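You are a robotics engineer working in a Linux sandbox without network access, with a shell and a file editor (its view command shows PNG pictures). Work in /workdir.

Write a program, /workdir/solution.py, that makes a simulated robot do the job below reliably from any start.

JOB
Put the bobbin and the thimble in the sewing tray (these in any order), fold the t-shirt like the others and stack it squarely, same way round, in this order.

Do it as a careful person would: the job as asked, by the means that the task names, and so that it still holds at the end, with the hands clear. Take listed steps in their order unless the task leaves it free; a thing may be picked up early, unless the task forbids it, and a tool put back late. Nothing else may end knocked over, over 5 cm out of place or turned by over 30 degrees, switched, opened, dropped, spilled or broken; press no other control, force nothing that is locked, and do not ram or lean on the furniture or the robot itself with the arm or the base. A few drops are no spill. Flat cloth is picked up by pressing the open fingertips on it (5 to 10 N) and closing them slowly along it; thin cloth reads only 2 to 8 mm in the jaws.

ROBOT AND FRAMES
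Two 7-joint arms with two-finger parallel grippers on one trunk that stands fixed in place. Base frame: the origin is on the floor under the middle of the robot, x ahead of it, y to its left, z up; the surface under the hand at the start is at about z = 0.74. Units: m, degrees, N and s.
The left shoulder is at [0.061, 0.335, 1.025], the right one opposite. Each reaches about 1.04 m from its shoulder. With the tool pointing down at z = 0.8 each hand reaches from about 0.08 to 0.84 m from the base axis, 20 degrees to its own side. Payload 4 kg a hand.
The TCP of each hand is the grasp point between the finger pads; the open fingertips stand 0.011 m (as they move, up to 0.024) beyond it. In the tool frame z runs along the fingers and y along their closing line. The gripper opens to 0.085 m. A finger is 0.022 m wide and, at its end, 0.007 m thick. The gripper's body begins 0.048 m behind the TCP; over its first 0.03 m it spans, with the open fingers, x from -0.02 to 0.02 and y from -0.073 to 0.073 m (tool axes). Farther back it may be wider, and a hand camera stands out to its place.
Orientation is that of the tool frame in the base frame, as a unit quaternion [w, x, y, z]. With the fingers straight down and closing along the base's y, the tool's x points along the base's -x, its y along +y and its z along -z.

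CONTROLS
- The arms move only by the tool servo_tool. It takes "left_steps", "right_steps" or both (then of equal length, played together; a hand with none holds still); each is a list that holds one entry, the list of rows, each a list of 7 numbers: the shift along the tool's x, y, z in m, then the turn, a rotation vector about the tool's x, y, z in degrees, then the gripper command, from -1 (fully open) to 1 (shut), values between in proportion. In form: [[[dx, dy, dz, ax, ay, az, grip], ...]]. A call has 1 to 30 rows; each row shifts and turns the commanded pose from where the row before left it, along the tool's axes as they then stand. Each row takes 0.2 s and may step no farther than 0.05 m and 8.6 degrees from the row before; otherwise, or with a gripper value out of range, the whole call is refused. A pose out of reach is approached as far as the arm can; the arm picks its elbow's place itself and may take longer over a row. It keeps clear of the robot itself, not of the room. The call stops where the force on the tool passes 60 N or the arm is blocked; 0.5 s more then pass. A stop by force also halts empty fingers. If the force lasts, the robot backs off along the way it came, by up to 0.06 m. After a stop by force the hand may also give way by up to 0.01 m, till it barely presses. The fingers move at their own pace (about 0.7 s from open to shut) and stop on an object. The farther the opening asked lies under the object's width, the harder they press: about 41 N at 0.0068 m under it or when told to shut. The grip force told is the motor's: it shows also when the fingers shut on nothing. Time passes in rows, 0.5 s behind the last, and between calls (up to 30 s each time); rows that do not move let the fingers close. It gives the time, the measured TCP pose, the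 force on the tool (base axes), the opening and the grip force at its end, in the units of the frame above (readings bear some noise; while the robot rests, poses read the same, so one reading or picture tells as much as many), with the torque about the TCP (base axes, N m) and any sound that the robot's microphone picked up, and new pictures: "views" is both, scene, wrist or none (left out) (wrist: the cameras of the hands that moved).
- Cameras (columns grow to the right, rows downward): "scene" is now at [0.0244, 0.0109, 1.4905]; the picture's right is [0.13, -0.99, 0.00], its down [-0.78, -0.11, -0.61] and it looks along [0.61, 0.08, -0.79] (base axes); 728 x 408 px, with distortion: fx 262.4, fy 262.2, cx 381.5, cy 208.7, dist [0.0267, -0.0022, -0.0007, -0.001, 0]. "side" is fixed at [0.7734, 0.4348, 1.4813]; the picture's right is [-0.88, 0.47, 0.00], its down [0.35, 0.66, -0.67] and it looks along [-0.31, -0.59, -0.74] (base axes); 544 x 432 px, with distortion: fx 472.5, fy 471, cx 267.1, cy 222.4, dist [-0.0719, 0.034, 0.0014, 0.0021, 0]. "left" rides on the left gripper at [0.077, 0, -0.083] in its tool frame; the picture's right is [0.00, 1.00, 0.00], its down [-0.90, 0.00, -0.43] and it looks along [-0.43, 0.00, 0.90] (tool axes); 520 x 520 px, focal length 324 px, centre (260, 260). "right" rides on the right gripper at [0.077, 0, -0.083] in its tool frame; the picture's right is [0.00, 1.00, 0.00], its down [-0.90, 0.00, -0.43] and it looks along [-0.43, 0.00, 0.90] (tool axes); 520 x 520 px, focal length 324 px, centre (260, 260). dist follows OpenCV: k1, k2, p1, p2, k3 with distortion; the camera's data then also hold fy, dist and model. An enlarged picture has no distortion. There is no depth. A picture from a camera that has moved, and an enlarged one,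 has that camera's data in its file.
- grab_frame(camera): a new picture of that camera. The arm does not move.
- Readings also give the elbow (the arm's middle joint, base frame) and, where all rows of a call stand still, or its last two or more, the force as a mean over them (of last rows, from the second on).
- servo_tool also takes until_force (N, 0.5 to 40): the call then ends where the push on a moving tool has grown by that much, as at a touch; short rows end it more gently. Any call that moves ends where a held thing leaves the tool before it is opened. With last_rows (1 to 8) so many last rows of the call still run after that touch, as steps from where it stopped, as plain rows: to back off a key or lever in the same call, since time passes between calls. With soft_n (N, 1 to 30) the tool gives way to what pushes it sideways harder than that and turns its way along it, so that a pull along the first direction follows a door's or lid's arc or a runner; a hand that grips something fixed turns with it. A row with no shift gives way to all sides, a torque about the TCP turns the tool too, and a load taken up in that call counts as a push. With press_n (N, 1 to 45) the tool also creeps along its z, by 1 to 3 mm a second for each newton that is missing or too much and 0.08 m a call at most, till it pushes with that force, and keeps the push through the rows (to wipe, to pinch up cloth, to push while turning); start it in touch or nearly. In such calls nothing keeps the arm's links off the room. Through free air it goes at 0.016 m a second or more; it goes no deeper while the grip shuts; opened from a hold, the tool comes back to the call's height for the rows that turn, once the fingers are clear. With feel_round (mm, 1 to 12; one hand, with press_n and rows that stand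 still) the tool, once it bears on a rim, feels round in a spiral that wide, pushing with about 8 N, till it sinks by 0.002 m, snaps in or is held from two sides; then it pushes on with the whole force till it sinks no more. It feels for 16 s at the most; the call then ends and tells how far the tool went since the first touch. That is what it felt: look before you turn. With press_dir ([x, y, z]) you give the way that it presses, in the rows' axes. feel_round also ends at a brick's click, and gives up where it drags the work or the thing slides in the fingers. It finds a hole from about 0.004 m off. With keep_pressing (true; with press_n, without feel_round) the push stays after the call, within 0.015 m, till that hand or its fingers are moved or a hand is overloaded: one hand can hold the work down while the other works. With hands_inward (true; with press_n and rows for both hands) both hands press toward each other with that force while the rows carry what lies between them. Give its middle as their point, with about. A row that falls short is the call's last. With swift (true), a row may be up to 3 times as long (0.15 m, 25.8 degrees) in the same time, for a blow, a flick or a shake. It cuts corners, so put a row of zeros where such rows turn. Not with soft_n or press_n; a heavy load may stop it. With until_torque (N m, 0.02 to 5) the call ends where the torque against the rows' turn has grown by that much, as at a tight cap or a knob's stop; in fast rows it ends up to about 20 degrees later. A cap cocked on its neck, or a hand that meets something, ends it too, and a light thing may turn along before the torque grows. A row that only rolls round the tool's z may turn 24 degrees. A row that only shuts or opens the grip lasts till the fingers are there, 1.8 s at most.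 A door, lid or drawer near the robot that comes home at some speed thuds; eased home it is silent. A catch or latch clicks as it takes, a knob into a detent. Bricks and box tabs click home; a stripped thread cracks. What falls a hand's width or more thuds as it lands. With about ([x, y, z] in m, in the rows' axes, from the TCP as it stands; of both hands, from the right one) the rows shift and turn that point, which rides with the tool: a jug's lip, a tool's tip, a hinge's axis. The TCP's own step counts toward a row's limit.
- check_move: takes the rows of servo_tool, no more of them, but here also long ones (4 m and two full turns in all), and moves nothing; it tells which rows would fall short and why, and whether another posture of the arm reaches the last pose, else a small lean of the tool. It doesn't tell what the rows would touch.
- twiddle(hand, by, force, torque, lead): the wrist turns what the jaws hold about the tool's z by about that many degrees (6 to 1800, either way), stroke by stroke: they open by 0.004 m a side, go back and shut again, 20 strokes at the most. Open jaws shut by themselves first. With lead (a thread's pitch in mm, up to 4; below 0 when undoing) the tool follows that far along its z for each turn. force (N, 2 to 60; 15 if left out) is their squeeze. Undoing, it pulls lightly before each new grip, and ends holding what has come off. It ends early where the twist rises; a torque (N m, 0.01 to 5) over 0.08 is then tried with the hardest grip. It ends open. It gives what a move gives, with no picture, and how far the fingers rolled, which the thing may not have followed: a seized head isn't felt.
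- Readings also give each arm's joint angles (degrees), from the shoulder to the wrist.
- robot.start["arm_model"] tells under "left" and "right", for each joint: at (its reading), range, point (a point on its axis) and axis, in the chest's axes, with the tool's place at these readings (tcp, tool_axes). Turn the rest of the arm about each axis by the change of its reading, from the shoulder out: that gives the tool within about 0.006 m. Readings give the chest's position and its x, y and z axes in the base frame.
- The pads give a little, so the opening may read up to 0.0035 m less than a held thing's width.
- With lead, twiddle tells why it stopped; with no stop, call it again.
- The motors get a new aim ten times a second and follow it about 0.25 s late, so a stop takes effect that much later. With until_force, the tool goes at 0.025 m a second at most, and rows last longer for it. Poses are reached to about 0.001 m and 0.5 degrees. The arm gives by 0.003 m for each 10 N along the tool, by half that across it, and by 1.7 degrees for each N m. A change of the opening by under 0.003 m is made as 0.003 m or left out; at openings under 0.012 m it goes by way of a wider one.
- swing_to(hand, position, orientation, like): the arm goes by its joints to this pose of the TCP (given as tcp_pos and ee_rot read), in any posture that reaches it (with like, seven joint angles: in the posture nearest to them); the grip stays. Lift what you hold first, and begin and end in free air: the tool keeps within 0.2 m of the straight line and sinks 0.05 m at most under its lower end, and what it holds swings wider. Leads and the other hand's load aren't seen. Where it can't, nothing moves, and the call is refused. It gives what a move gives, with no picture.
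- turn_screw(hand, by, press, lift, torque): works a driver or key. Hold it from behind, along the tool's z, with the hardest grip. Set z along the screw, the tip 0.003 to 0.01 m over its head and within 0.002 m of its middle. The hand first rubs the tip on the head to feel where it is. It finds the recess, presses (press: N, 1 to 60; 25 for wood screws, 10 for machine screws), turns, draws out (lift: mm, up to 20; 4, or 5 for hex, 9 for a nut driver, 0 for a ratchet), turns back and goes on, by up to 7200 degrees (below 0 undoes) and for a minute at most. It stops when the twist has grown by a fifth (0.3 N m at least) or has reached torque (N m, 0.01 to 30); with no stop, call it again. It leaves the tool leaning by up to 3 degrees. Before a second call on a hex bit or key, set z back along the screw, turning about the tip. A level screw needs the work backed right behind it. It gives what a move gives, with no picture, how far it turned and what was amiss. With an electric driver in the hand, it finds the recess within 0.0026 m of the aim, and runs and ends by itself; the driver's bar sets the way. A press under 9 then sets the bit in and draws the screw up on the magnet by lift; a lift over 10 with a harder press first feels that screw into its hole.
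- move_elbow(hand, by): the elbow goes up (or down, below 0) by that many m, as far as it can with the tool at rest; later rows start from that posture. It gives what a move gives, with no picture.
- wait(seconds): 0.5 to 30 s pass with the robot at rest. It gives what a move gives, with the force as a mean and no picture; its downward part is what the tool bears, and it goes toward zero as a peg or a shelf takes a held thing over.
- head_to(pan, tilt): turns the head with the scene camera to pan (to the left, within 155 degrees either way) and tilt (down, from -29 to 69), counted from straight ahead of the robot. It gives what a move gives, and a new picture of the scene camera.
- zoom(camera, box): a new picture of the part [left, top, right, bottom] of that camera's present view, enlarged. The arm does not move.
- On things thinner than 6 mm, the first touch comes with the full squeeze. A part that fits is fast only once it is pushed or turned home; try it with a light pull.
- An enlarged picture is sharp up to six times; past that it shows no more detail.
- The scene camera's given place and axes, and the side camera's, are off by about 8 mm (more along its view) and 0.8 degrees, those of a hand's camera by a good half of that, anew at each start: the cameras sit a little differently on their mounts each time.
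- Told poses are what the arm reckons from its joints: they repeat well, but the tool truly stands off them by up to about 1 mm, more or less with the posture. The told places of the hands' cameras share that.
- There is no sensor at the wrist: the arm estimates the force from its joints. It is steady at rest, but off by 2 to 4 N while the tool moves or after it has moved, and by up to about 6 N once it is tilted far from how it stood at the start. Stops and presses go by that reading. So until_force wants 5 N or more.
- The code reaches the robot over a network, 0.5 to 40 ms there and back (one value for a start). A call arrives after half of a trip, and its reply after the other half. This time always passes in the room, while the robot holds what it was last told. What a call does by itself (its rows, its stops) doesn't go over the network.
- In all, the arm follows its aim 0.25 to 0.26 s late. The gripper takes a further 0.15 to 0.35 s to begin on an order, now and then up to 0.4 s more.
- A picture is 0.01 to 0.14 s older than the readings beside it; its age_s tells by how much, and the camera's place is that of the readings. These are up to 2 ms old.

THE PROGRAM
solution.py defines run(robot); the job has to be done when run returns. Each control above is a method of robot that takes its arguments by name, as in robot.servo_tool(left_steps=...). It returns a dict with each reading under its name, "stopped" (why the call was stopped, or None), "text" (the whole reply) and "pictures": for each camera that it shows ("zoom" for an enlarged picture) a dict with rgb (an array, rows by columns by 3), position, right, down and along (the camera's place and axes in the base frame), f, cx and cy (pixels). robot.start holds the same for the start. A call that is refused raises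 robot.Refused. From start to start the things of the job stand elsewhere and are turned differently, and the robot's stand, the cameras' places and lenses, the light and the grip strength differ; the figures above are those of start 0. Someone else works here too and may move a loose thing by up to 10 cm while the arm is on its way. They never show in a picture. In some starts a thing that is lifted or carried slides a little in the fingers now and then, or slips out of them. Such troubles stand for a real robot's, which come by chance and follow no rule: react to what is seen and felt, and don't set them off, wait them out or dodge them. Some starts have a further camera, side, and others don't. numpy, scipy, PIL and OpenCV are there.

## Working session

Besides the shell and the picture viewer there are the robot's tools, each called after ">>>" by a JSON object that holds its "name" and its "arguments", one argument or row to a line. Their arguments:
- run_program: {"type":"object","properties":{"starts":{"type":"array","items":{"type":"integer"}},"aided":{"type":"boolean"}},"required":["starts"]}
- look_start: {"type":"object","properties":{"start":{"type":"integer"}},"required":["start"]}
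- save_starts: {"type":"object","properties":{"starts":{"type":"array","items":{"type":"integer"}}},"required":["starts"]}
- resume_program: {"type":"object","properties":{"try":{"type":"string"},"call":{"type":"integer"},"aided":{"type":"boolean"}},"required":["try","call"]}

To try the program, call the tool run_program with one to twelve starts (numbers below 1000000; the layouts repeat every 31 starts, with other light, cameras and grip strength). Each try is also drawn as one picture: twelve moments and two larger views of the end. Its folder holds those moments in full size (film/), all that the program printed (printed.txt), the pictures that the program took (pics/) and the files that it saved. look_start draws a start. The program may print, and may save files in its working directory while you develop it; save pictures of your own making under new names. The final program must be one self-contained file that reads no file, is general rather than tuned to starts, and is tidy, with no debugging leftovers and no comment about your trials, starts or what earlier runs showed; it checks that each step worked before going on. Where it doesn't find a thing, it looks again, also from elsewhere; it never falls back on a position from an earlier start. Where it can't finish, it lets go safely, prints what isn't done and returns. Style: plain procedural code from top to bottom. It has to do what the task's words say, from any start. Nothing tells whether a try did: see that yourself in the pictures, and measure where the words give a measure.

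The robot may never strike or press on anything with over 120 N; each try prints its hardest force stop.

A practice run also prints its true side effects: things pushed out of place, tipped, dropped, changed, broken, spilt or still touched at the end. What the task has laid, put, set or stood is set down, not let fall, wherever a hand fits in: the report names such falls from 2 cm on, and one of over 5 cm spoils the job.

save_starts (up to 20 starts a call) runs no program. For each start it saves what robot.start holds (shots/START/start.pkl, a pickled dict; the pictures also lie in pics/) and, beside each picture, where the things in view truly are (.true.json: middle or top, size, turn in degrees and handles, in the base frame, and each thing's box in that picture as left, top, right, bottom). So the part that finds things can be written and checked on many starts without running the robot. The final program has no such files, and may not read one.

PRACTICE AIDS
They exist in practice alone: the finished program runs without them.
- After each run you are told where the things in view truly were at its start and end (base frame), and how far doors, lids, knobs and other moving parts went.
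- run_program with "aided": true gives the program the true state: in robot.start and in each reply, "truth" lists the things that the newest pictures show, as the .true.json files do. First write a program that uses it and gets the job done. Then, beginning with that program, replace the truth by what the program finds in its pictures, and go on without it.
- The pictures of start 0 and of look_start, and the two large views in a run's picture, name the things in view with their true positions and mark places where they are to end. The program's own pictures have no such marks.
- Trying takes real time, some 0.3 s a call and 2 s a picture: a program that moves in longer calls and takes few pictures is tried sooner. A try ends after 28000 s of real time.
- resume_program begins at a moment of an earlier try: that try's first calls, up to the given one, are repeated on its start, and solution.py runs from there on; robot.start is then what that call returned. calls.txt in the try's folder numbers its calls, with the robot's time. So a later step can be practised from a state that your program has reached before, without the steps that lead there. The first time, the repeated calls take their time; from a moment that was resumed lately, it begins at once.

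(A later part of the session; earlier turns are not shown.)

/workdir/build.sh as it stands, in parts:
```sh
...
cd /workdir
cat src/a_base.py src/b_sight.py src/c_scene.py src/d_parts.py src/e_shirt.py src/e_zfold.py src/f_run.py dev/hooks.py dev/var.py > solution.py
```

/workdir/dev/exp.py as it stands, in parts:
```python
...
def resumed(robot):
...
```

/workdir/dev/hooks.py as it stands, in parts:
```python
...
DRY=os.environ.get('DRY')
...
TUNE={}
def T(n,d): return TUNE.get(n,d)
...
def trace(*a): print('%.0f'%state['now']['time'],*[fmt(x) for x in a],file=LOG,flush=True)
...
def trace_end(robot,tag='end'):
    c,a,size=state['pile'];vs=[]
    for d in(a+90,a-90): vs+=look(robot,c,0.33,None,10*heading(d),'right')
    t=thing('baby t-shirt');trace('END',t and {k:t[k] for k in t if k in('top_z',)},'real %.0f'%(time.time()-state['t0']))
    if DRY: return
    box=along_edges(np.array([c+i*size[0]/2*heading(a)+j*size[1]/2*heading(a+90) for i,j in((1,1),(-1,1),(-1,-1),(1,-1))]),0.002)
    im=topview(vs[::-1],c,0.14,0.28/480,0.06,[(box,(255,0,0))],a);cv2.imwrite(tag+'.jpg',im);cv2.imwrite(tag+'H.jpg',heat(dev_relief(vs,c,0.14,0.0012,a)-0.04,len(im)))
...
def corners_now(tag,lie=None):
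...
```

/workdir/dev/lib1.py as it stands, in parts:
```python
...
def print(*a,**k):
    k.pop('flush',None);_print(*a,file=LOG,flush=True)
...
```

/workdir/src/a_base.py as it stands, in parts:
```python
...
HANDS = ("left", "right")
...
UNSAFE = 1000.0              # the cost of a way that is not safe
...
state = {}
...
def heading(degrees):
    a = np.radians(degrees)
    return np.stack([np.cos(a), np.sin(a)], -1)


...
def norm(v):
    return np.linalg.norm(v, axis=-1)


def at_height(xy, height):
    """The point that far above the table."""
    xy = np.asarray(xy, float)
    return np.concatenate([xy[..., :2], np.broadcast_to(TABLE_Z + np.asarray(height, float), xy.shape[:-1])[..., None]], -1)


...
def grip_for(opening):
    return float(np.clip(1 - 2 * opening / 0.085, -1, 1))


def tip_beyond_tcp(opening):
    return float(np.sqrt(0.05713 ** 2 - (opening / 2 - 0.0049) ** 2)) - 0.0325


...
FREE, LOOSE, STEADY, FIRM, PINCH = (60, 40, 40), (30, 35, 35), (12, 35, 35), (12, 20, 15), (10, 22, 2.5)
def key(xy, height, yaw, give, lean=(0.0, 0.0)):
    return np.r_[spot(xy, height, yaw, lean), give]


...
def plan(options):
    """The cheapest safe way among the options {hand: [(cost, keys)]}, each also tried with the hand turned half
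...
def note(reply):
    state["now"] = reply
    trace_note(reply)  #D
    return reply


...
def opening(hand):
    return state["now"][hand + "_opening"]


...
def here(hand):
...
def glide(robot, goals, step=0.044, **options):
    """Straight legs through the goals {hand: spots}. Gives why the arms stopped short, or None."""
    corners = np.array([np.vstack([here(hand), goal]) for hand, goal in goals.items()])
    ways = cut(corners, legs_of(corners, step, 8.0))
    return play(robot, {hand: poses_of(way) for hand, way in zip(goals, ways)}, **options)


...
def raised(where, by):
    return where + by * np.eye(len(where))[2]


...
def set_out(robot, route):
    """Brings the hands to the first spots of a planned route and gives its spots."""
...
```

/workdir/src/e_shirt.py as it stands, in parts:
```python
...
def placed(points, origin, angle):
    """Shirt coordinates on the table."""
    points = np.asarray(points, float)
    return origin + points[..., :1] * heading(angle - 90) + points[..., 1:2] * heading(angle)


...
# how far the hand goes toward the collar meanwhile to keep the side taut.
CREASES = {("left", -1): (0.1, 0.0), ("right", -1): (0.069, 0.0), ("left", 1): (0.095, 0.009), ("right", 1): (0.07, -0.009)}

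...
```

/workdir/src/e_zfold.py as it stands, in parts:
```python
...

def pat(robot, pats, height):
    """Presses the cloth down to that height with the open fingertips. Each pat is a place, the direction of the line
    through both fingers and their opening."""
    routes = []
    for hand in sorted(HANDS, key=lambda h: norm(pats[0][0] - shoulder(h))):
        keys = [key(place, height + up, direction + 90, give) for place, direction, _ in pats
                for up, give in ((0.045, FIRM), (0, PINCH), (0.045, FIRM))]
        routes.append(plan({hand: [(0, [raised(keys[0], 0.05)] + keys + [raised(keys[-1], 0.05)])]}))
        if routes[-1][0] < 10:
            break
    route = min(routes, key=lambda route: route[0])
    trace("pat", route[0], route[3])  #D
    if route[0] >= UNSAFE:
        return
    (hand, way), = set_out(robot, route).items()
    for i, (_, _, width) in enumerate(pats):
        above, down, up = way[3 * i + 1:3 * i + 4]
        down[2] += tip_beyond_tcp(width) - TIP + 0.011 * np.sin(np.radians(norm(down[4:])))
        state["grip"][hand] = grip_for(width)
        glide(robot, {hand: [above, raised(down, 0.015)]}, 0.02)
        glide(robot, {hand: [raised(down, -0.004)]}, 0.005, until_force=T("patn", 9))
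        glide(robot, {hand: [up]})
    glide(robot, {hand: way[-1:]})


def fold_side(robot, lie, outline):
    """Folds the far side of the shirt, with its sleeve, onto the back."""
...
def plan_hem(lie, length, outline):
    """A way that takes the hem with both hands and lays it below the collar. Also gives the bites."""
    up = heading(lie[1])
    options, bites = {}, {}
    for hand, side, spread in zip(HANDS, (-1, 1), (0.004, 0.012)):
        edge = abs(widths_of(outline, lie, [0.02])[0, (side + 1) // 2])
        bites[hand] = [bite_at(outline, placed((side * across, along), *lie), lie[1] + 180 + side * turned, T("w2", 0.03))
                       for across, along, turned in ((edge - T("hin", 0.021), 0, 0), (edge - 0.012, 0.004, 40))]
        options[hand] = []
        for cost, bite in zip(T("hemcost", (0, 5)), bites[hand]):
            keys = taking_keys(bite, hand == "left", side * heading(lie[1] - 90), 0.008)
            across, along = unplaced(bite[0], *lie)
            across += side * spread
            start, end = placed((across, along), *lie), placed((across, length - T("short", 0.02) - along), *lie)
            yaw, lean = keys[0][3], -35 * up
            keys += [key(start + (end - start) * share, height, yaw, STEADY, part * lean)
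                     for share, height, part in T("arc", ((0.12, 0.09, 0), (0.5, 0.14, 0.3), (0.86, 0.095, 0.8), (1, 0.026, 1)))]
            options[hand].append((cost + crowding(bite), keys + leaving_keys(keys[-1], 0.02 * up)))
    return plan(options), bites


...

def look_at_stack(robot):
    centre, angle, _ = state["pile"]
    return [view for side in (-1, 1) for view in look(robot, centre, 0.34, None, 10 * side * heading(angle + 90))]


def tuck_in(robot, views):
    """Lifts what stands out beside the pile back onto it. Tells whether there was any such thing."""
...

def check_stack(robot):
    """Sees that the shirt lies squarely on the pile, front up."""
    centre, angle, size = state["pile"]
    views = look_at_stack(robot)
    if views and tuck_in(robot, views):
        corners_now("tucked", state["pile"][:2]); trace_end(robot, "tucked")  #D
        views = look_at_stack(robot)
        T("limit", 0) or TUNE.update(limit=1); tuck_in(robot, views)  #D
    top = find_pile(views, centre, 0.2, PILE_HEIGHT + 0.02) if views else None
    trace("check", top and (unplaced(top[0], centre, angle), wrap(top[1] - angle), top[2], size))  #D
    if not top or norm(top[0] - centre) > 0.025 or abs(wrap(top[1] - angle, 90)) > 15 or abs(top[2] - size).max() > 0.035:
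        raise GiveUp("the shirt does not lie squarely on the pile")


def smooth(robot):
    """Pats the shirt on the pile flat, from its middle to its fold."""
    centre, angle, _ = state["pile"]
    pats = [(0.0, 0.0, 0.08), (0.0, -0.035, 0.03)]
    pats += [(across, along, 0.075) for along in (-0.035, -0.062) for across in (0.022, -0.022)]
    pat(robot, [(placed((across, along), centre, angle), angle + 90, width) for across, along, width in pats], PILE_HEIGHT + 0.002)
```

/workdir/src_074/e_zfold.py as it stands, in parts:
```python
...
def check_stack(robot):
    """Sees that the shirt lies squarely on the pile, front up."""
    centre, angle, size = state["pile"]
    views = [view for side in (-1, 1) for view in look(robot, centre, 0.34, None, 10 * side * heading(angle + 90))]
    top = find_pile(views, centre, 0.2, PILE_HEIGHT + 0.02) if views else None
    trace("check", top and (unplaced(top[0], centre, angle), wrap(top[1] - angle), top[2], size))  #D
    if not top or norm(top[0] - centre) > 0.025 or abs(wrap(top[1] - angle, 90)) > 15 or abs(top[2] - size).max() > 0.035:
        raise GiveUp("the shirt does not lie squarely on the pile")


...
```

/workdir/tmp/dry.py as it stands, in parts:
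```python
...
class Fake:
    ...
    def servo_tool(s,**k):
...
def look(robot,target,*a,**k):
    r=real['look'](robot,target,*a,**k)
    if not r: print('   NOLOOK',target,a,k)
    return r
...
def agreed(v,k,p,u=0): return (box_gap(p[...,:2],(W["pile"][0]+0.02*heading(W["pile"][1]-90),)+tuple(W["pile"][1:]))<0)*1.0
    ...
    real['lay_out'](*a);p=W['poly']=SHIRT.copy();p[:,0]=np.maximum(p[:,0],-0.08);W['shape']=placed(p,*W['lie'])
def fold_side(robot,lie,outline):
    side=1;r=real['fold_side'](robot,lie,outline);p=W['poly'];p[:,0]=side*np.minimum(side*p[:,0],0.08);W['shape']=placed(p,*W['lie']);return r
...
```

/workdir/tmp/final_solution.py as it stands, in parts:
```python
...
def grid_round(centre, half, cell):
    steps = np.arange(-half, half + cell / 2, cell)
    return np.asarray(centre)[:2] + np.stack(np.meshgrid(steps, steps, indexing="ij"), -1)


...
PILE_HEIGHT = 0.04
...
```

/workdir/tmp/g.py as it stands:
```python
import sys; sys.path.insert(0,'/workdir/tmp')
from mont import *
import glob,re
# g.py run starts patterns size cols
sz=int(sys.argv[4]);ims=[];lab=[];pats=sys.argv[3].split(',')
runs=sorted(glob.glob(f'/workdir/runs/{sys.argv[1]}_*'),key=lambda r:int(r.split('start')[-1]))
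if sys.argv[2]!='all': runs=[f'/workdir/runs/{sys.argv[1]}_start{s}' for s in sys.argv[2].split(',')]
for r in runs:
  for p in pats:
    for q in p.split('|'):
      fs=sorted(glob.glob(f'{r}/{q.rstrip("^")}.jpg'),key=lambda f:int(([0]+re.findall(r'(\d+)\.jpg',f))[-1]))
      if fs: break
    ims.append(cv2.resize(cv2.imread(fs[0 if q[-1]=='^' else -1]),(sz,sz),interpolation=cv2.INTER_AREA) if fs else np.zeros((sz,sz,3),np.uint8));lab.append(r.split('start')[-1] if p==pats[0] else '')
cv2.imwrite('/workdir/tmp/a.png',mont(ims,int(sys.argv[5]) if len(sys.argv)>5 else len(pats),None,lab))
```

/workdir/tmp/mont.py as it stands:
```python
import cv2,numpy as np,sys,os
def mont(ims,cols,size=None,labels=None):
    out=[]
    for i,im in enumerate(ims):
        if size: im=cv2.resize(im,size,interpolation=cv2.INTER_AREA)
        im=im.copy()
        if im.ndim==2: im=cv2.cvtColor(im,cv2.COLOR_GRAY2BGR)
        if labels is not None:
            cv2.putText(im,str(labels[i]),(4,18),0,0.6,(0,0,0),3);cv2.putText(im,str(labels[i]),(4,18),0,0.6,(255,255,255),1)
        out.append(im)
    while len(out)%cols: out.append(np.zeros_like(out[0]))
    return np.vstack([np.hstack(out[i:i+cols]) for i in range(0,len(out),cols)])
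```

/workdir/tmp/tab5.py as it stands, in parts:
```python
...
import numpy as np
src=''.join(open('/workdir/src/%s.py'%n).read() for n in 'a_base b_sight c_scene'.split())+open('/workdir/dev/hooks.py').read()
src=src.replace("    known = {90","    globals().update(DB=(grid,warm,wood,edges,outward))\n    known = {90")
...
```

```bash
cd /workdir; grep -n "def resumed" -A28 dev/exp.py; grep -n "def snap2" -A12 dev/exp.py; sed -n 1,168p src/b_sight.py
```

```text
2:def resumed(robot):
3-    import re,glob,json
4-    f = robot.grab_frame(camera='scene')['pictures']['scene']['f']
5-    ds=[d for r in XT.get('run','045').split(',') for d in glob.glob('/workdir/runs/%s_start*' % r)]
6-    def ff(d):
7-        j=json.load(open(d+'/pics/000_scene.json'));return j.get('f') or j.get('fx') or j.get('camera',{}).get('f')
8-    d=min(ds,key=lambda d:abs(ff(d)-f)); LOGDIR[:] = [d]
9-    state.update(pickle.load(open(d + '/state.pkl', 'rb'))[0])
10-    state['grip'] = {h: -1.0 for h in HANDS}; note(robot.start); mark_obstacles()
11-    state['robot'] = robot; state['t0'] = time.time(); state['n'] = 0
12-    state['cams'] = {}
13-    state['hasside'] = os.path.exists(d + '/pics/000_side.png')
14-    TUNE.update(XT); trace('TUNE', d, ff(d)-f, TUNE)
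15-    return open(d + '/log.txt').read()
16-def snap2(robot,c,half=0.13):
17-    state['k'] = state.get('k', 0) + 1
18-    for cam in (['side'] if state['hasside'] else []) + ['scene']:
19-        if cam not in state['cams']:
20-            state['cams'][cam] = view_of(robot.grab_frame(camera=cam) | {q: state['now'][q] for q in ('left_joint angles', 'right_joint angles')}, cam)
21-        v = state['cams'][cam]; u = project(v, c); h = half * v['lens'][0, 0] / ((c - v['position'])@v['axes'][:,2])
22-        H, W = v['rgb'].shape[:2]; h = min(h, H / 2 - 1); u = np.clip(u, [h, h], [W - h, H - h])
23-        cv2.imwrite('m%s%02d.jpg' % (cam, state['k']), robot.zoom(camera=cam, box=[int(u[0] - h), int(u[1] - h), int(u[0] + h), int(u[1] + h)])['pictures']['zoom']['rgb'][..., ::-1])
16:def snap2(robot,c,half=0.13):
17-    state['k'] = state.get('k', 0) + 1
18-    for cam in (['side'] if state['hasside'] else []) + ['scene']:
19-        if cam not in state['cams']:
20-            state['cams'][cam] = view_of(robot.grab_frame(camera=cam) | {q: state['now'][q] for q in ('left_joint angles', 'right_joint angles')}, cam)
21-        v = state['cams'][cam]; u = project(v, c); h = half * v['lens'][0, 0] / ((c - v['position'])@v['axes'][:,2])
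22-        H, W = v['rgb'].shape[:2]; h = min(h, H / 2 - 1); u = np.clip(u, [h, h], [W - h, H - h])
23-        cv2.imwrite('m%s%02d.jpg' % (cam, state['k']), robot.zoom(camera=cam, box=[int(u[0] - h), int(u[1] - h), int(u[0] + h), int(u[1] + h)])['pictures']['zoom']['rgb'][..., ::-1])


# ---------------------------------------------------------------- cameras

WOOD = np.array([0.35, 0.24])        # the table's yellow and red tint, to which each camera is balanced


def cast_of(tints):
    """A list with the camera's colour cast, or an empty one. Wood is the warmest common tint, cloth aside."""
    tints = tints[(abs((tints - WOOD) @ [1, -1]) < 0.25) & (tints.sum(-1) > 0.2)]
    counts, yellows, reds = np.histogram2d(*tints.T, 50, WOOD[:, None] + [-0.5, 0.5])
    counts = ndimage.gaussian_filter(counts, 2.0)
    rows, columns = np.nonzero((counts == ndimage.maximum_filter(counts, 7)) & (counts > max(0.1 * counts.max(), 150)))
    if not len(rows):
        return []
    warmest = max(np.c_[yellows[rows], reds[columns]], key=sum)
    return [np.median(tints[(abs(tints - warmest) < [0.16, 0.13]).all(-1)], 0) - WOOD]


def view_of(reply, camera):
    """A picture with its camera's data, two tints of each pixel and a mask of what the robot leaves in sight."""
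    shot = reply["pictures"][camera]
    logs = np.log(cv2.GaussianBlur(shot["rgb"].astype(np.float32), (0, 0), 0.8) + 8)
    tints = np.stack([logs[..., 1] - logs[..., 2], logs[..., 0] - logs[..., 1]], -1)
    view = {"camera": camera, "rgb": shot["rgb"], "position": np.array(shot["position"], float),
            "axes": np.array([shot["right"], shot["down"], shot["along"]], float).T,
            "lens": np.array([[shot["f"], 0, shot["cx"]], [0, shot.get("fy", shot["f"]), shot["cy"]], [0, 0, 1]], float),
            "dist": np.array(shot.get("dist", np.zeros(5)), float), "bright": logs[..., 1].copy()}
    clear = np.ones(logs.shape[:2], np.uint8)
    if camera in HANDS:
        clear[305:, :150] = clear[305:, 360:] = clear[475:] = 0
    for hand in set(HANDS) - {camera}:
        joints = np.array(reply[hand + "_joint angles"], float)
        middles = np.vstack([balls(hand, joints), chain(hand, joints)[0][:2]])
        depths = (middles - view["position"]) @ view["axes"][:, 2]
        for pixel, depth, radius in zip(project(view, middles), depths, np.r_[np.maximum(RADII, 0.04), 0.06, 0.06]):
            if depth > 0.08:
                cv2.circle(clear, tuple(int(p) for p in pixel), int(shot["f"] * (radius + 0.012) / depth), 0, -1)
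    casts = state["casts"].setdefault(camera, [])
    casts += cast_of(tints[clear > 0])
    yellow, red = np.moveaxis(tints - (np.median(casts, 0) if casts else 0), -1, 0).astype(np.float32)
    warmth, bright = yellow + red, view["bright"]
    around = cv2.medianBlur((np.clip(warmth, 0, 1) * 255).astype(np.uint8), 41) / 255
    grey = warmth < np.where(around > 0.1, np.minimum(0.6 * around, 0.36), 0.36)
    glare = (logs[..., 0] > np.log(250)) & (logs[..., 2] < np.log(240)) & (yellow > 0.08) & (yellow < 0.57) & ~grey
    wood = glare | (abs(yellow - WOOD[0]) < 0.22) & (abs(red - WOOD[1]) < 0.17) & (warmth > 0.33)
    cloth = ndimage.binary_dilation(yellow > 0.72, iterations=5, mask=yellow > 0.58).astype(np.uint8)
    cloth = ndimage.binary_fill_holes(cv2.morphologyEx(cloth, cv2.MORPH_CLOSE, np.ones((7, 7))))
    lit = bright > np.median(bright[wood | cloth]) - 0.62
    kinds = {"cloth": cloth, "blue": (yellow < -0.35) & (red < 0), "pink": (red - yellow > 0.36) & (red > 0.2),
             "metal": grey & lit & (yellow > -0.2) & (red < 0.22), "bare": wood & lit}
    low = (kinds["bare"] | cloth).astype(np.uint8)
    kinds["low"] = cv2.erode(cv2.morphologyEx(low, cv2.MORPH_CLOSE, np.ones((4, 4))), np.ones((7, 7)))
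    for name, layer in {"yellow": yellow, "red": red, "bright": bright, **kinds}.items():
        view[name] = np.where(clear > 0, layer, np.nan).astype(np.float32)
    return view


def placement(view, mount=None):
    """The camera's place and axes, put right by what is known of its mount."""
    mount = state["mount"].get(view["camera"], np.zeros(6)) if mount is None else mount
    return view["position"] + view["axes"] @ mount[:3], view["axes"] @ turn(mount[3:])


def project(view, points):
    position, axes = placement(view)
    local = (np.asarray(points, float) - position) @ axes
    x, y = np.moveaxis(np.clip(local[..., :2] / np.maximum(local[..., 2:], 1e-3), -2.5, 2.5), -1, 0)
    k1, k2, p1, p2, k3 = view["dist"]
    r = x * x + y * y
    bent = np.stack([x * k + 2 * p1 * x * y + p2 * (r + 2 * x * x), y * k + p1 * (r + 2 * y * y) + 2 * p2 * x * y], -1)
    return bent * np.diag(view["lens"])[:2] + view["lens"][:2, 2]


def sight_lines(view, pixels):
    """Unit directions through the pixels, in the camera's own axes."""
    flat = cv2.undistortPoints(np.asarray(pixels, float).reshape(-1, 1, 2), view["lens"], view["dist"])[:, 0]
    lines = np.c_[flat, np.ones(len(flat))]
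    return lines / norm(lines)[:, None]


def sample(view, layer, points):
    """One layer of the view at the pixels that show these points (rows, columns, 3); NaN where none does."""
    pixels = project(view, points).astype(np.float32)
    return cv2.remap(view[layer], pixels[..., 0], pixels[..., 1], cv2.INTER_LINEAR, borderValue=np.nan)


def behind(view, points, height, level):
    """Where the view's sight lines through the points at that height meet the other level."""
    eye = placement(view)[0]
    return eye[:2] + (points - eye[:2]) * (eye[2] - TABLE_Z - level) / (eye[2] - TABLE_Z - height)


def agreed(views, kind, points, unseen=0.0):
    """How far all the views that show each point agree that it is of this kind, from 0 to 1."""
    return np.nan_to_num(np.fmin.reduce([sample(view, kind, points) for view in views]), nan=unseen)


def grid_round(centre, half, cell):
    steps = np.arange(-half, half + cell / 2, cell)
    return np.asarray(centre)[:2] + np.stack(np.meshgrid(steps, steps, indexing="ij"), -1)


def viewpoint(target, distance, yaw, slant):
    """The spot from which a hand's camera has the target in the part of its picture that the fingers leave free.
    The line of sight slants as a lean does."""
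    lean = slant - 11 * heading(yaw)
    sight = np.array([-0.077, 0, 0.083 + TIP]) - distance * np.array([-0.19, 0, 0.98])
    return np.array([*(at_height(target, 0.0) + tool_axes(yaw, lean) @ sight), yaw, *lean])


def look(robot, target, distance, yaw=None, slant=(0.0, 0.0), hand=None):
    """A list with a hand's picture of the target, as nearly as asked as is safe, or an empty one. The picture's
    columns run along the yaw."""
    hand = hand or state["eye"]
    other = HANDS[1 - HANDS.index(hand)]
    middle = middle_yaw(hand, target)
    yaws = [middle, middle + 60] if yaw is None else [middle + wrap(yaw - middle, 180), middle + wrap(yaw - middle + 90, 180) * 0.5]
    options = []
    for yaw, size, way in [(yaws[0], 0, 0)] + list(itertools.product(yaws, (8, 16, 26, 38), range(0, 360, 45))):
        where = viewpoint(target, distance, yaw, np.asarray(slant) + size * heading(middle + 180 + way))
        joints = {hand: elbow_up(hand, where), other: state["rest"][other][1]}
        margin = safety({hand: where[None, None]}, joints)[0].min()
        options.append((size + 14 * (yaw != yaws[0]) + 10 * max(1.5 - margin, 0) + UNSAFE * (margin < 0), where, joints[hand]))
        if options[-1][0] == size < 20:
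            break
    cost, where, joints = min(options, key=lambda option: option[0])
    if cost >= UNSAFE:
        return []
    travel(robot, {hand: (where, joints)})
    return [view_of(hold_still(robot, {hand: 0.085}, views="wrist"), hand)]


def calibrate(views):
    """Finds how the cameras truly sit on their mounts, so that the sight lines to the same marks meet."""
    sift, marks = cv2.SIFT_create(1500, contrastThreshold=0.012), []
    for view in views:
        grey = cv2.cvtColor(view["rgb"], cv2.COLOR_RGB2GRAY)
        points, looks = sift.detectAndCompute(cv2.GaussianBlur(grey, (0, 0), 0.7), np.isfinite(view["bright"]).astype(np.uint8))
        marks.append((sight_lines(view, np.array([p.pt for p in points]) - 0.25), looks))
    pairs = []
    for i in range(len(views)):
        for j in range(i):
            found = cv2.BFMatcher().knnMatch(marks[i][1], marks[j][1], k=2)
            a, b = np.array([(m.queryIdx, m.trainIdx) for m, n in found if m.distance < 0.8 * n.distance] + [(0, 0)]).T
            pairs.append([views[i], marks[i][0][a], views[j], marks[j][0][b]])
    cameras = sorted({view["camera"] for view in views})
    doubt = np.array([0.005] * 3 + [0.008] * 3)

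    def meeting(mounts, one, a, two, b):
        mounts = dict(zip(cameras, mounts.reshape(-1, 6) * doubt))
        (p, first), (q, second) = placement(one, mounts[one["camera"]]), placement(two, mounts[two["camera"]])
        a, b = a @ first.T, b @ second.T
        across = np.cross(a, b)
        size = np.maximum(norm(across), 1e-6)
        return across @ (q - p) / size, p[2] + a[:, 2] * (np.cross(q - p, b) * across).sum(1) / size ** 2 - TABLE_Z

    mounts = np.zeros(6 * len(cameras))
    for limit in (0.02, 0.005, 0.002):
        kept = []
        for one, a, two, b in pairs:
            gap, height = meeting(mounts, one, a, two, b)
            good = (abs(gap) < limit) & (height > -0.005 - limit) & (height < 0.12)
            kept.append((one, a[good], two, b[good]))
        mounts = least_squares(lambda m: np.concatenate([meeting(m, *pair)[0] * 4 / limit for pair in kept] + [m]),
                               mounts, loss="soft_l1").x
    state["mount"].update(zip(cameras, mounts.reshape(-1, 6) * doubt))
```

```bash
cd /workdir; python3 - <<'E'
import re
p='src/e_zfold.py';s=open(p).read()
a=s.index('def look_at_stack');b=s.index('def check_stack')
s=s[:a]+s[b:]
s=s.replace('''    views = look_at_stack(robot)
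    if views and tuck_in(robot, views):
        corners_now("tucked", state["pile"][:2]); trace_end(robot, "tucked")  #D
        views = look_at_stack(robot)
        T("limit", 0) or TUNE.update(limit=1); tuck_in(robot, views)  #D
''','''    views = [view for side in (-1, 1) for view in look(robot, centre, 0.34, None, 10 * side * heading(angle + 90))]
    trace_beyond(views)  #D
''')
s=s.replace('''        glide(robot, {hand: [raised(down, -0.004)]}, 0.005, until_force=T("patn", 9))
''','''        glide(robot, {hand: [raised(down, -0.004)]}, 0.005, until_force=T("patn", 9))
        if T("spread", 0):  #D
            ws = np.linspace(width, 0.085, 6); tips = np.array([tip_beyond_tcp(w) for w in ws])  #D
            note(robot.servo_tool(**{hand + "_steps": [[[0, 0, float(dz), 0, 0, 0, grip_for(w)] for w, dz in zip(ws[1:], -np.diff(tips))]]}))  #D
            state["grip"][hand] = -1.0; trace("spread", here(hand), opening(hand), state["now"][hand + "_wrist_force"])  #D
''')
open(p,'w').write(s)
open('dev/hooks.py','a').write('''

def trace_beyond(views):
    if DRY or not views: return
    centre, angle, size = state["pile"]
    local = grid_round((0, 0), 0.14, 0.001)
    cloth = local[ndimage.binary_opening(agreed(views, "cloth", at_height(placed(local, centre, angle), PILE_HEIGHT)) > 0.5)]
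    for side in (-1, 1): trace("beyond", side, (side * cloth[:, 0] - size[1] / 2).max())
''')
E
cp dev/xrun.py dev/xrun_all.py; cat > dev/xrun.py <<'E'


def run(robot):
    try:
        L=resumed(robot)
        centre, angle, _ = state["pile"]
        trace_end(robot,'s0')
        for k,group in enumerate(T('groups',0)):
            TUNE.update(group[0])
            pat(robot, [(placed((across, along), centre, angle), angle + 90, width) for across, along, width in group[1]], PILE_HEIGHT + 0.002)
            trace_end(robot,'s%d'%(k+1))
    except Exception: trace(traceback.format_exc()); print("EXC")
E
sh bx.sh "{'run':'079','groups':[({'spread':1,'patn':6},[(0.025,0.0,0.035),(0.025,0.04,0.035)]),({},[(0.025,-0.04,0.035),(-0.02,0,0.035)]),({},[(0.03,0.04,0.045),(0.03,0.0,0.045)])]}"; python3 -c "import solution"
```

```text
(no output)
```

>>> {"name": "resume_program", "arguments": {
  "try": "079_start811",
  "call": 163,
  "aided": true
}}

```text
start 811: the program ran to its end; ended at 550 s after 47 calls; force stops 0; side effects: none; picture: runs/080_start811/film.png
truly, at the start (base frame, m): bobbin middle [0.389, -0.159, 0.759], turned -26.0 degrees; tee tray top [0.482, 0.09, 0.744], turned 0.0 degrees; thimble middle [0.386, -0.308, 0.751], turned -72.0 degrees; baby t-shirt middle [0.574, -0.179, 0.763], its own corners (two of the hem, then the upper outer ends) [[0.645, -0.2, 0.775], [0.508, -0.265, 0.742], [0.521, -0.097, 0.741], [0.656, -0.176, 0.767]], the middle of its top edge [0.654, -0.192, 0.742], 25% lying open; folded baby t-shirt middle [0.602, -0.376, 0.77], turned -87.0 degrees; folded baby t-shirt middle [0.611, -0.371, 0.75], turned -89.0 degrees; sewing tray middle [0.482, 0.09, 0.754], turned 0.0 degrees; end cheek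 middle [0.519, 0.225, 0.771], turned 0.0 degrees; reel divider middle [0.557, 0.24, 0.771], turned 0.0 degrees; reel divider middle [0.481, 0.24, 0.771], turned 0.0 degrees; reel divider middle [0.443, 0.24, 0.771], turned 0.0 degrees; end cheek middle [0.405, 0.225, 0.771], turned 0.0 degrees; upright holder middle [0.462, 0.24, 0.747], turned 0.0 degrees; reel divider middle [0.367, 0.24, 0.771], turned 0.0 degrees
truly, at the end (base frame, m): bobbin middle [0.459, 0.092, 0.763], turned -58.0 degrees; tee tray top [0.483, 0.094, 0.744], turned -1.0 degrees; thimble middle [0.512, 0.093, 0.755], turned -88.0 degrees; baby t-shirt middle [0.6, -0.381, 0.79], its own corners (two of the hem, then the upper outer ends) [[0.678, -0.29, 0.785], [0.684, -0.453, 0.752], [0.592, -0.355, 0.79], [0.613, -0.389, 0.792]], the middle of its top edge [0.69, -0.374, 0.781], 32% lying open; folded baby t-shirt middle [0.602, -0.376, 0.77], turned -87.0 degrees; folded baby t-shirt middle [0.611, -0.371, 0.75], turned -89.0 degrees; reel rod middle [0.4, 0.428, 0.764], turned -180.0 degrees; guide bar middle [0.336, 0.425, 0.764], turned -180.0 degrees; rod knob middle [0.367, 0.425, 0.759], turned -180.0 degrees; rod holder middle [0.367, 0.425, 0.752], turned -90.0 degrees; dispenser board middle [0.531, 0.425, 0.75], turned -90.0 degrees; reel divider middle [0.367, 0.24, 0.771], turned 0.0 degrees; reel divider middle [0.443, 0.24, 0.771], turned 0.0 degrees; end cheek middle [0.405, 0.225, 0.771], turned 0.0 degrees; reel divider middle [0.481, 0.24, 0.771], turned 0.0 degrees; upright holder middle [0.462, 0.24, 0.747], turned 0.0 degrees
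```

```bash
cd /workdir; cat runs/080_start811/log.txt | cut -c1-170;  python3 tmp/g.py 080 811 's0,s1,s2,s3,s0H,s1H,s2H,s3H' 350 4
```

```text
476 TUNE /workdir/runs/079_start811 0 {'run': '079', 'groups': [({'spread': 1, 'patn': 6}, [(0.025, 0.0, 0.035), (0.025, 0.04, 0.035)]), ({}, [(0.025, -0.04, 0.035), (-0.
486 END {'top_z': 0.825} real 7
486 pat 0 {'right': 0}
494 spread [   0.6     -0.4      0.776 -178.052    0.       0.   ] 0.0861 (1.6 1 3.3)
500 spread [   0.639   -0.4      0.774 -178.281    0.003   -0.229] 0.0851 (-0.5 -0.4 0.6)
508 END {'top_z': 0.823} real 73
508 pat 0 {'right': 0}
515 spread [   0.56    -0.402    0.776 -177.938    0.46    -0.106] 0.0851 (0.6 -0.5 4)
521 spread [   0.599   -0.356    0.777 -178.167   -0.111   -0.231] 0.0851 (-0.6 -0.8 1.9)
528 END {'top_z': 0.816} real 134
528 pat 0 {'right': 0}
537 spread [   0.641   -0.405    0.775 -178.052    0.115    0.002] 0.0851 (1.1 -1 1)
542 spread [   0.6     -0.406    0.776 -177.594   -0.112   -0.117] 0.0855 (0.3 -0.4 3.1)
550 END {'top_z': 0.816} real 194
```

View /workdir/tmp/a.png

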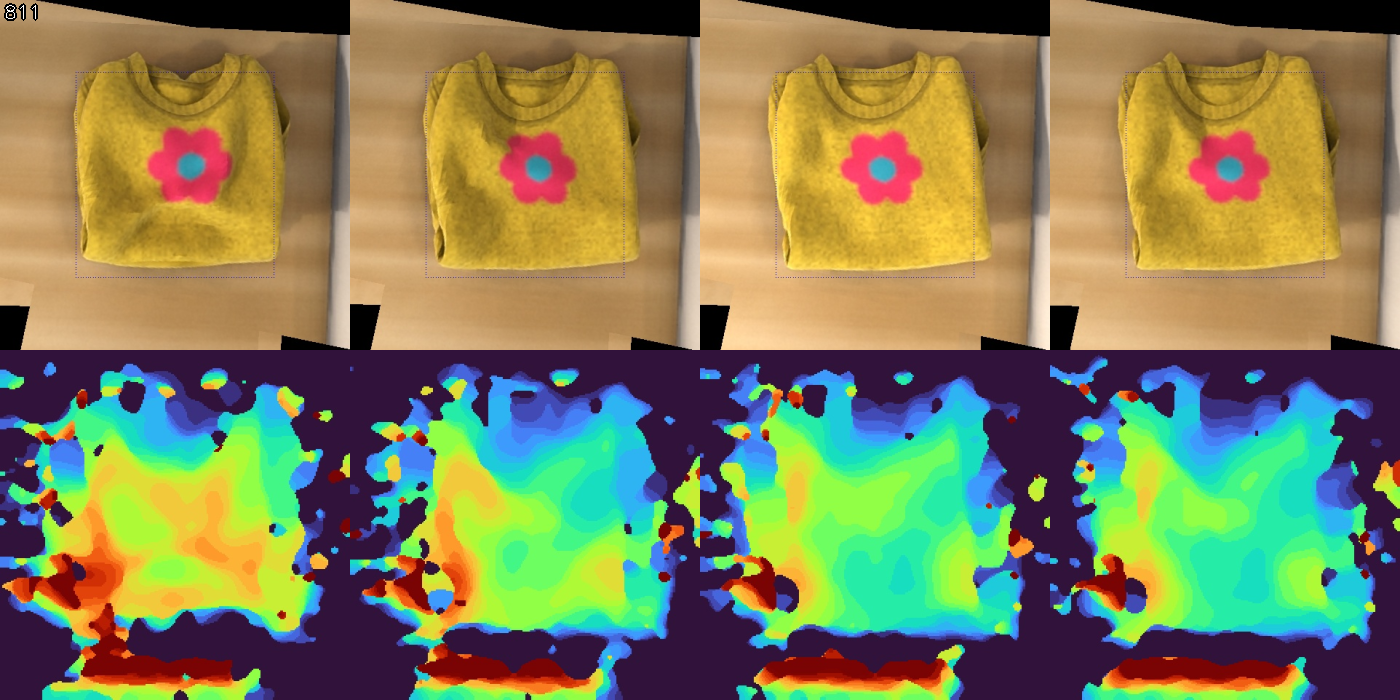

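```bash
cd /workdir; python3 - <<'E'
p='src/e_zfold.py';s=open(p).read()
a=s.index('def pat(');b=s.index('def fold_side(')
s=s[:a]+s[b:]
a=s.index('def smooth(')
s=s[:a]+'''def smooth(robot):
    """Smooths the shirt on the pile from its middle outward: the fingertips press on it and open across it."""
    centre, angle, _ = state["pile"]
    places = placed(T("pats", [(0, 0), (0.02, 0.025), (-0.02, 0.025), (-0.02, -0.025), (0.02, -0.025), (0.018, -0.062), (-0.018, -0.062)]), centre, angle)
    keys = [key(place, PILE_HEIGHT + up, angle, give) for place in places for up, give in ((0.047, FIRM), (0.002, PINCH), (0.047, FIRM))]
    route = min((plan({hand: [(0, [raised(keys[0], 0.05)] + keys + [raised(keys[-1], 0.05)])]}) for hand in HANDS[::-1]), key=lambda route: route[0])
    trace("pat", route[0], route[3])  #D
    if route[0] >= UNSAFE:
        return
    (hand, way), = set_out(robot, route).items()
    widths = np.linspace(0.04, 0.085, 6)
    spreading = [[0, 0, tip_beyond_tcp(a) - tip_beyond_tcp(b), 0, 0, 0, grip_for(b)] for a, b in zip(widths, widths[1:])]
    for above, down, up in way[1:-1].reshape(-1, 3, 6):
        down[2] += 0.011 * np.sin(np.radians(norm(down[4:])))
        state["grip"][hand] = grip_for(widths[0])
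        glide(robot, {hand: [above, raised(down, 0.015)]}, 0.012)
        glide(robot, {hand: [raised(down, -0.006)]}, 0.005, until_force=T("patn", 7))
        note(robot.servo_tool(**{hand + "_steps": [spreading]}))
        state["grip"][hand] = -1.0
        glide(robot, {hand: [up]})
    glide(robot, {hand: way[-1:]})
'''
s=s.replace('T("hin", 0.021)','T("hin", 0.018)')
open(p,'w').write(s)
p='src/e_shirt.py';s=open(p).read()
s=s.replace('("right", -1): (0.069, 0.0)','("right", -1): (0.06, 0.0)').replace('("right", 1): (0.07, -0.009)','("right", 1): (0.062, -0.009)')
open(p,'w').write(s)
E
grep -n "pat(" src/*.py; cat > dev/var.py <<'E'
VAR={}
def variant(v,known):
    return {'tr':1}
E
./build.sh; cat tmp/dry.py | head -30; time python3 tmp/dry.py 4 2>&1 | tail -12 | cut -c1-200
```

```text
import sys,os,pickle,copy,json,glob
os.environ['DRY']='1'
exec(compile(open('/workdir/solution.py').read(),'/workdir/solution.py','exec'))
sys.path.insert(0,'/workdir/tmp')
import kin
OVER=eval(os.environ.get('TUNE','{}'))
def variant(v,k): return OVER
W={}
class Fake:
    class Refused(Exception): pass
    def __init__(s,n):
        s.start=kin.load(n);s.start.setdefault('stopped',None);s.r={k:v for k,v in s.start.items()}
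    def set(s,h,q):
        _,_,p,R=chain(h,q);x,y,z,w=Rotation.from_matrix(R).as_quat()
        s.r=dict(s.r);s.r[h+'_joint angles']=q.round(1).tolist();s.r[h+'_tcp_pos']=p;s.r[h+'_ee_rot']=[w,x,y,z]
        lo,hi=state['model'][h]['range'].T
        if (q<lo).any() or (q>hi).any(): print('   LIMIT',h,q.round())
        g=arms_gap(*[np.array(s.r[k+'_joint angles']) for k in HANDS]).min()
        if g<-0.004: print('   ARMSGAP %.3f'%g)
    def swing_to(s,hand,position,orientation,like): s.set(hand,np.array(like));s.r['time']+=2;return s.r
    def grab_frame(s,camera): return s.r
    def wait(s,seconds): return s.r
    def servo_tool(s,**k):
        for h in HANDS:
            if h+'_steps' not in k: continue
            p,R=pose(h);P=[];A=[]
            for row in k[h+'_steps'][0]:
                row=np.array(row)
                if norm(row[:3])>0.05 or norm(row[3:6])>8.6: raise s.Refused(str(row))
                p=p+R@row[:3];R=R@turn(np.radians(row[3:6]));P.append(p);A.append(R)
187 goal 5.256 ([ 0.751 -0.143] 78) 1.59
187 route slide 1.59 {'right': 0} real 52 None
187     right (-142,9,4) (-142,6,4) (-129,5,7) (-115,5,9) (-102,3,13) (-102,9,7)
195 slid ([-0. -0. -0. -0.  0.  0.])
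201 route stack 5.256 {'right': 0} real 53 None
201     right (-192,-3,44) (-192,11,54) (-192,11,54) (-193,0,27) (-193,17,10) (-180,14,9) (-145,5,5) (-110,1,-0) (-110,4,-2) (-110,13,-5) (-110,23,-9) (-110,17,-9) (-110,17,-9) (-109,29,-17)
208 scooped 0.011 [   0.761   -0.115    0.754 -192.      11.425   53.796]
214 carry None (0.011)
219 carry None (0.011)
222 pat 0 {'right': 0}
265 END real 54
271 check ([0. 0.] 0 [0.178 0.163] [0.178 0.163])
real	0m55.050s
user	1m2.794s
sys	0m0.476s
```

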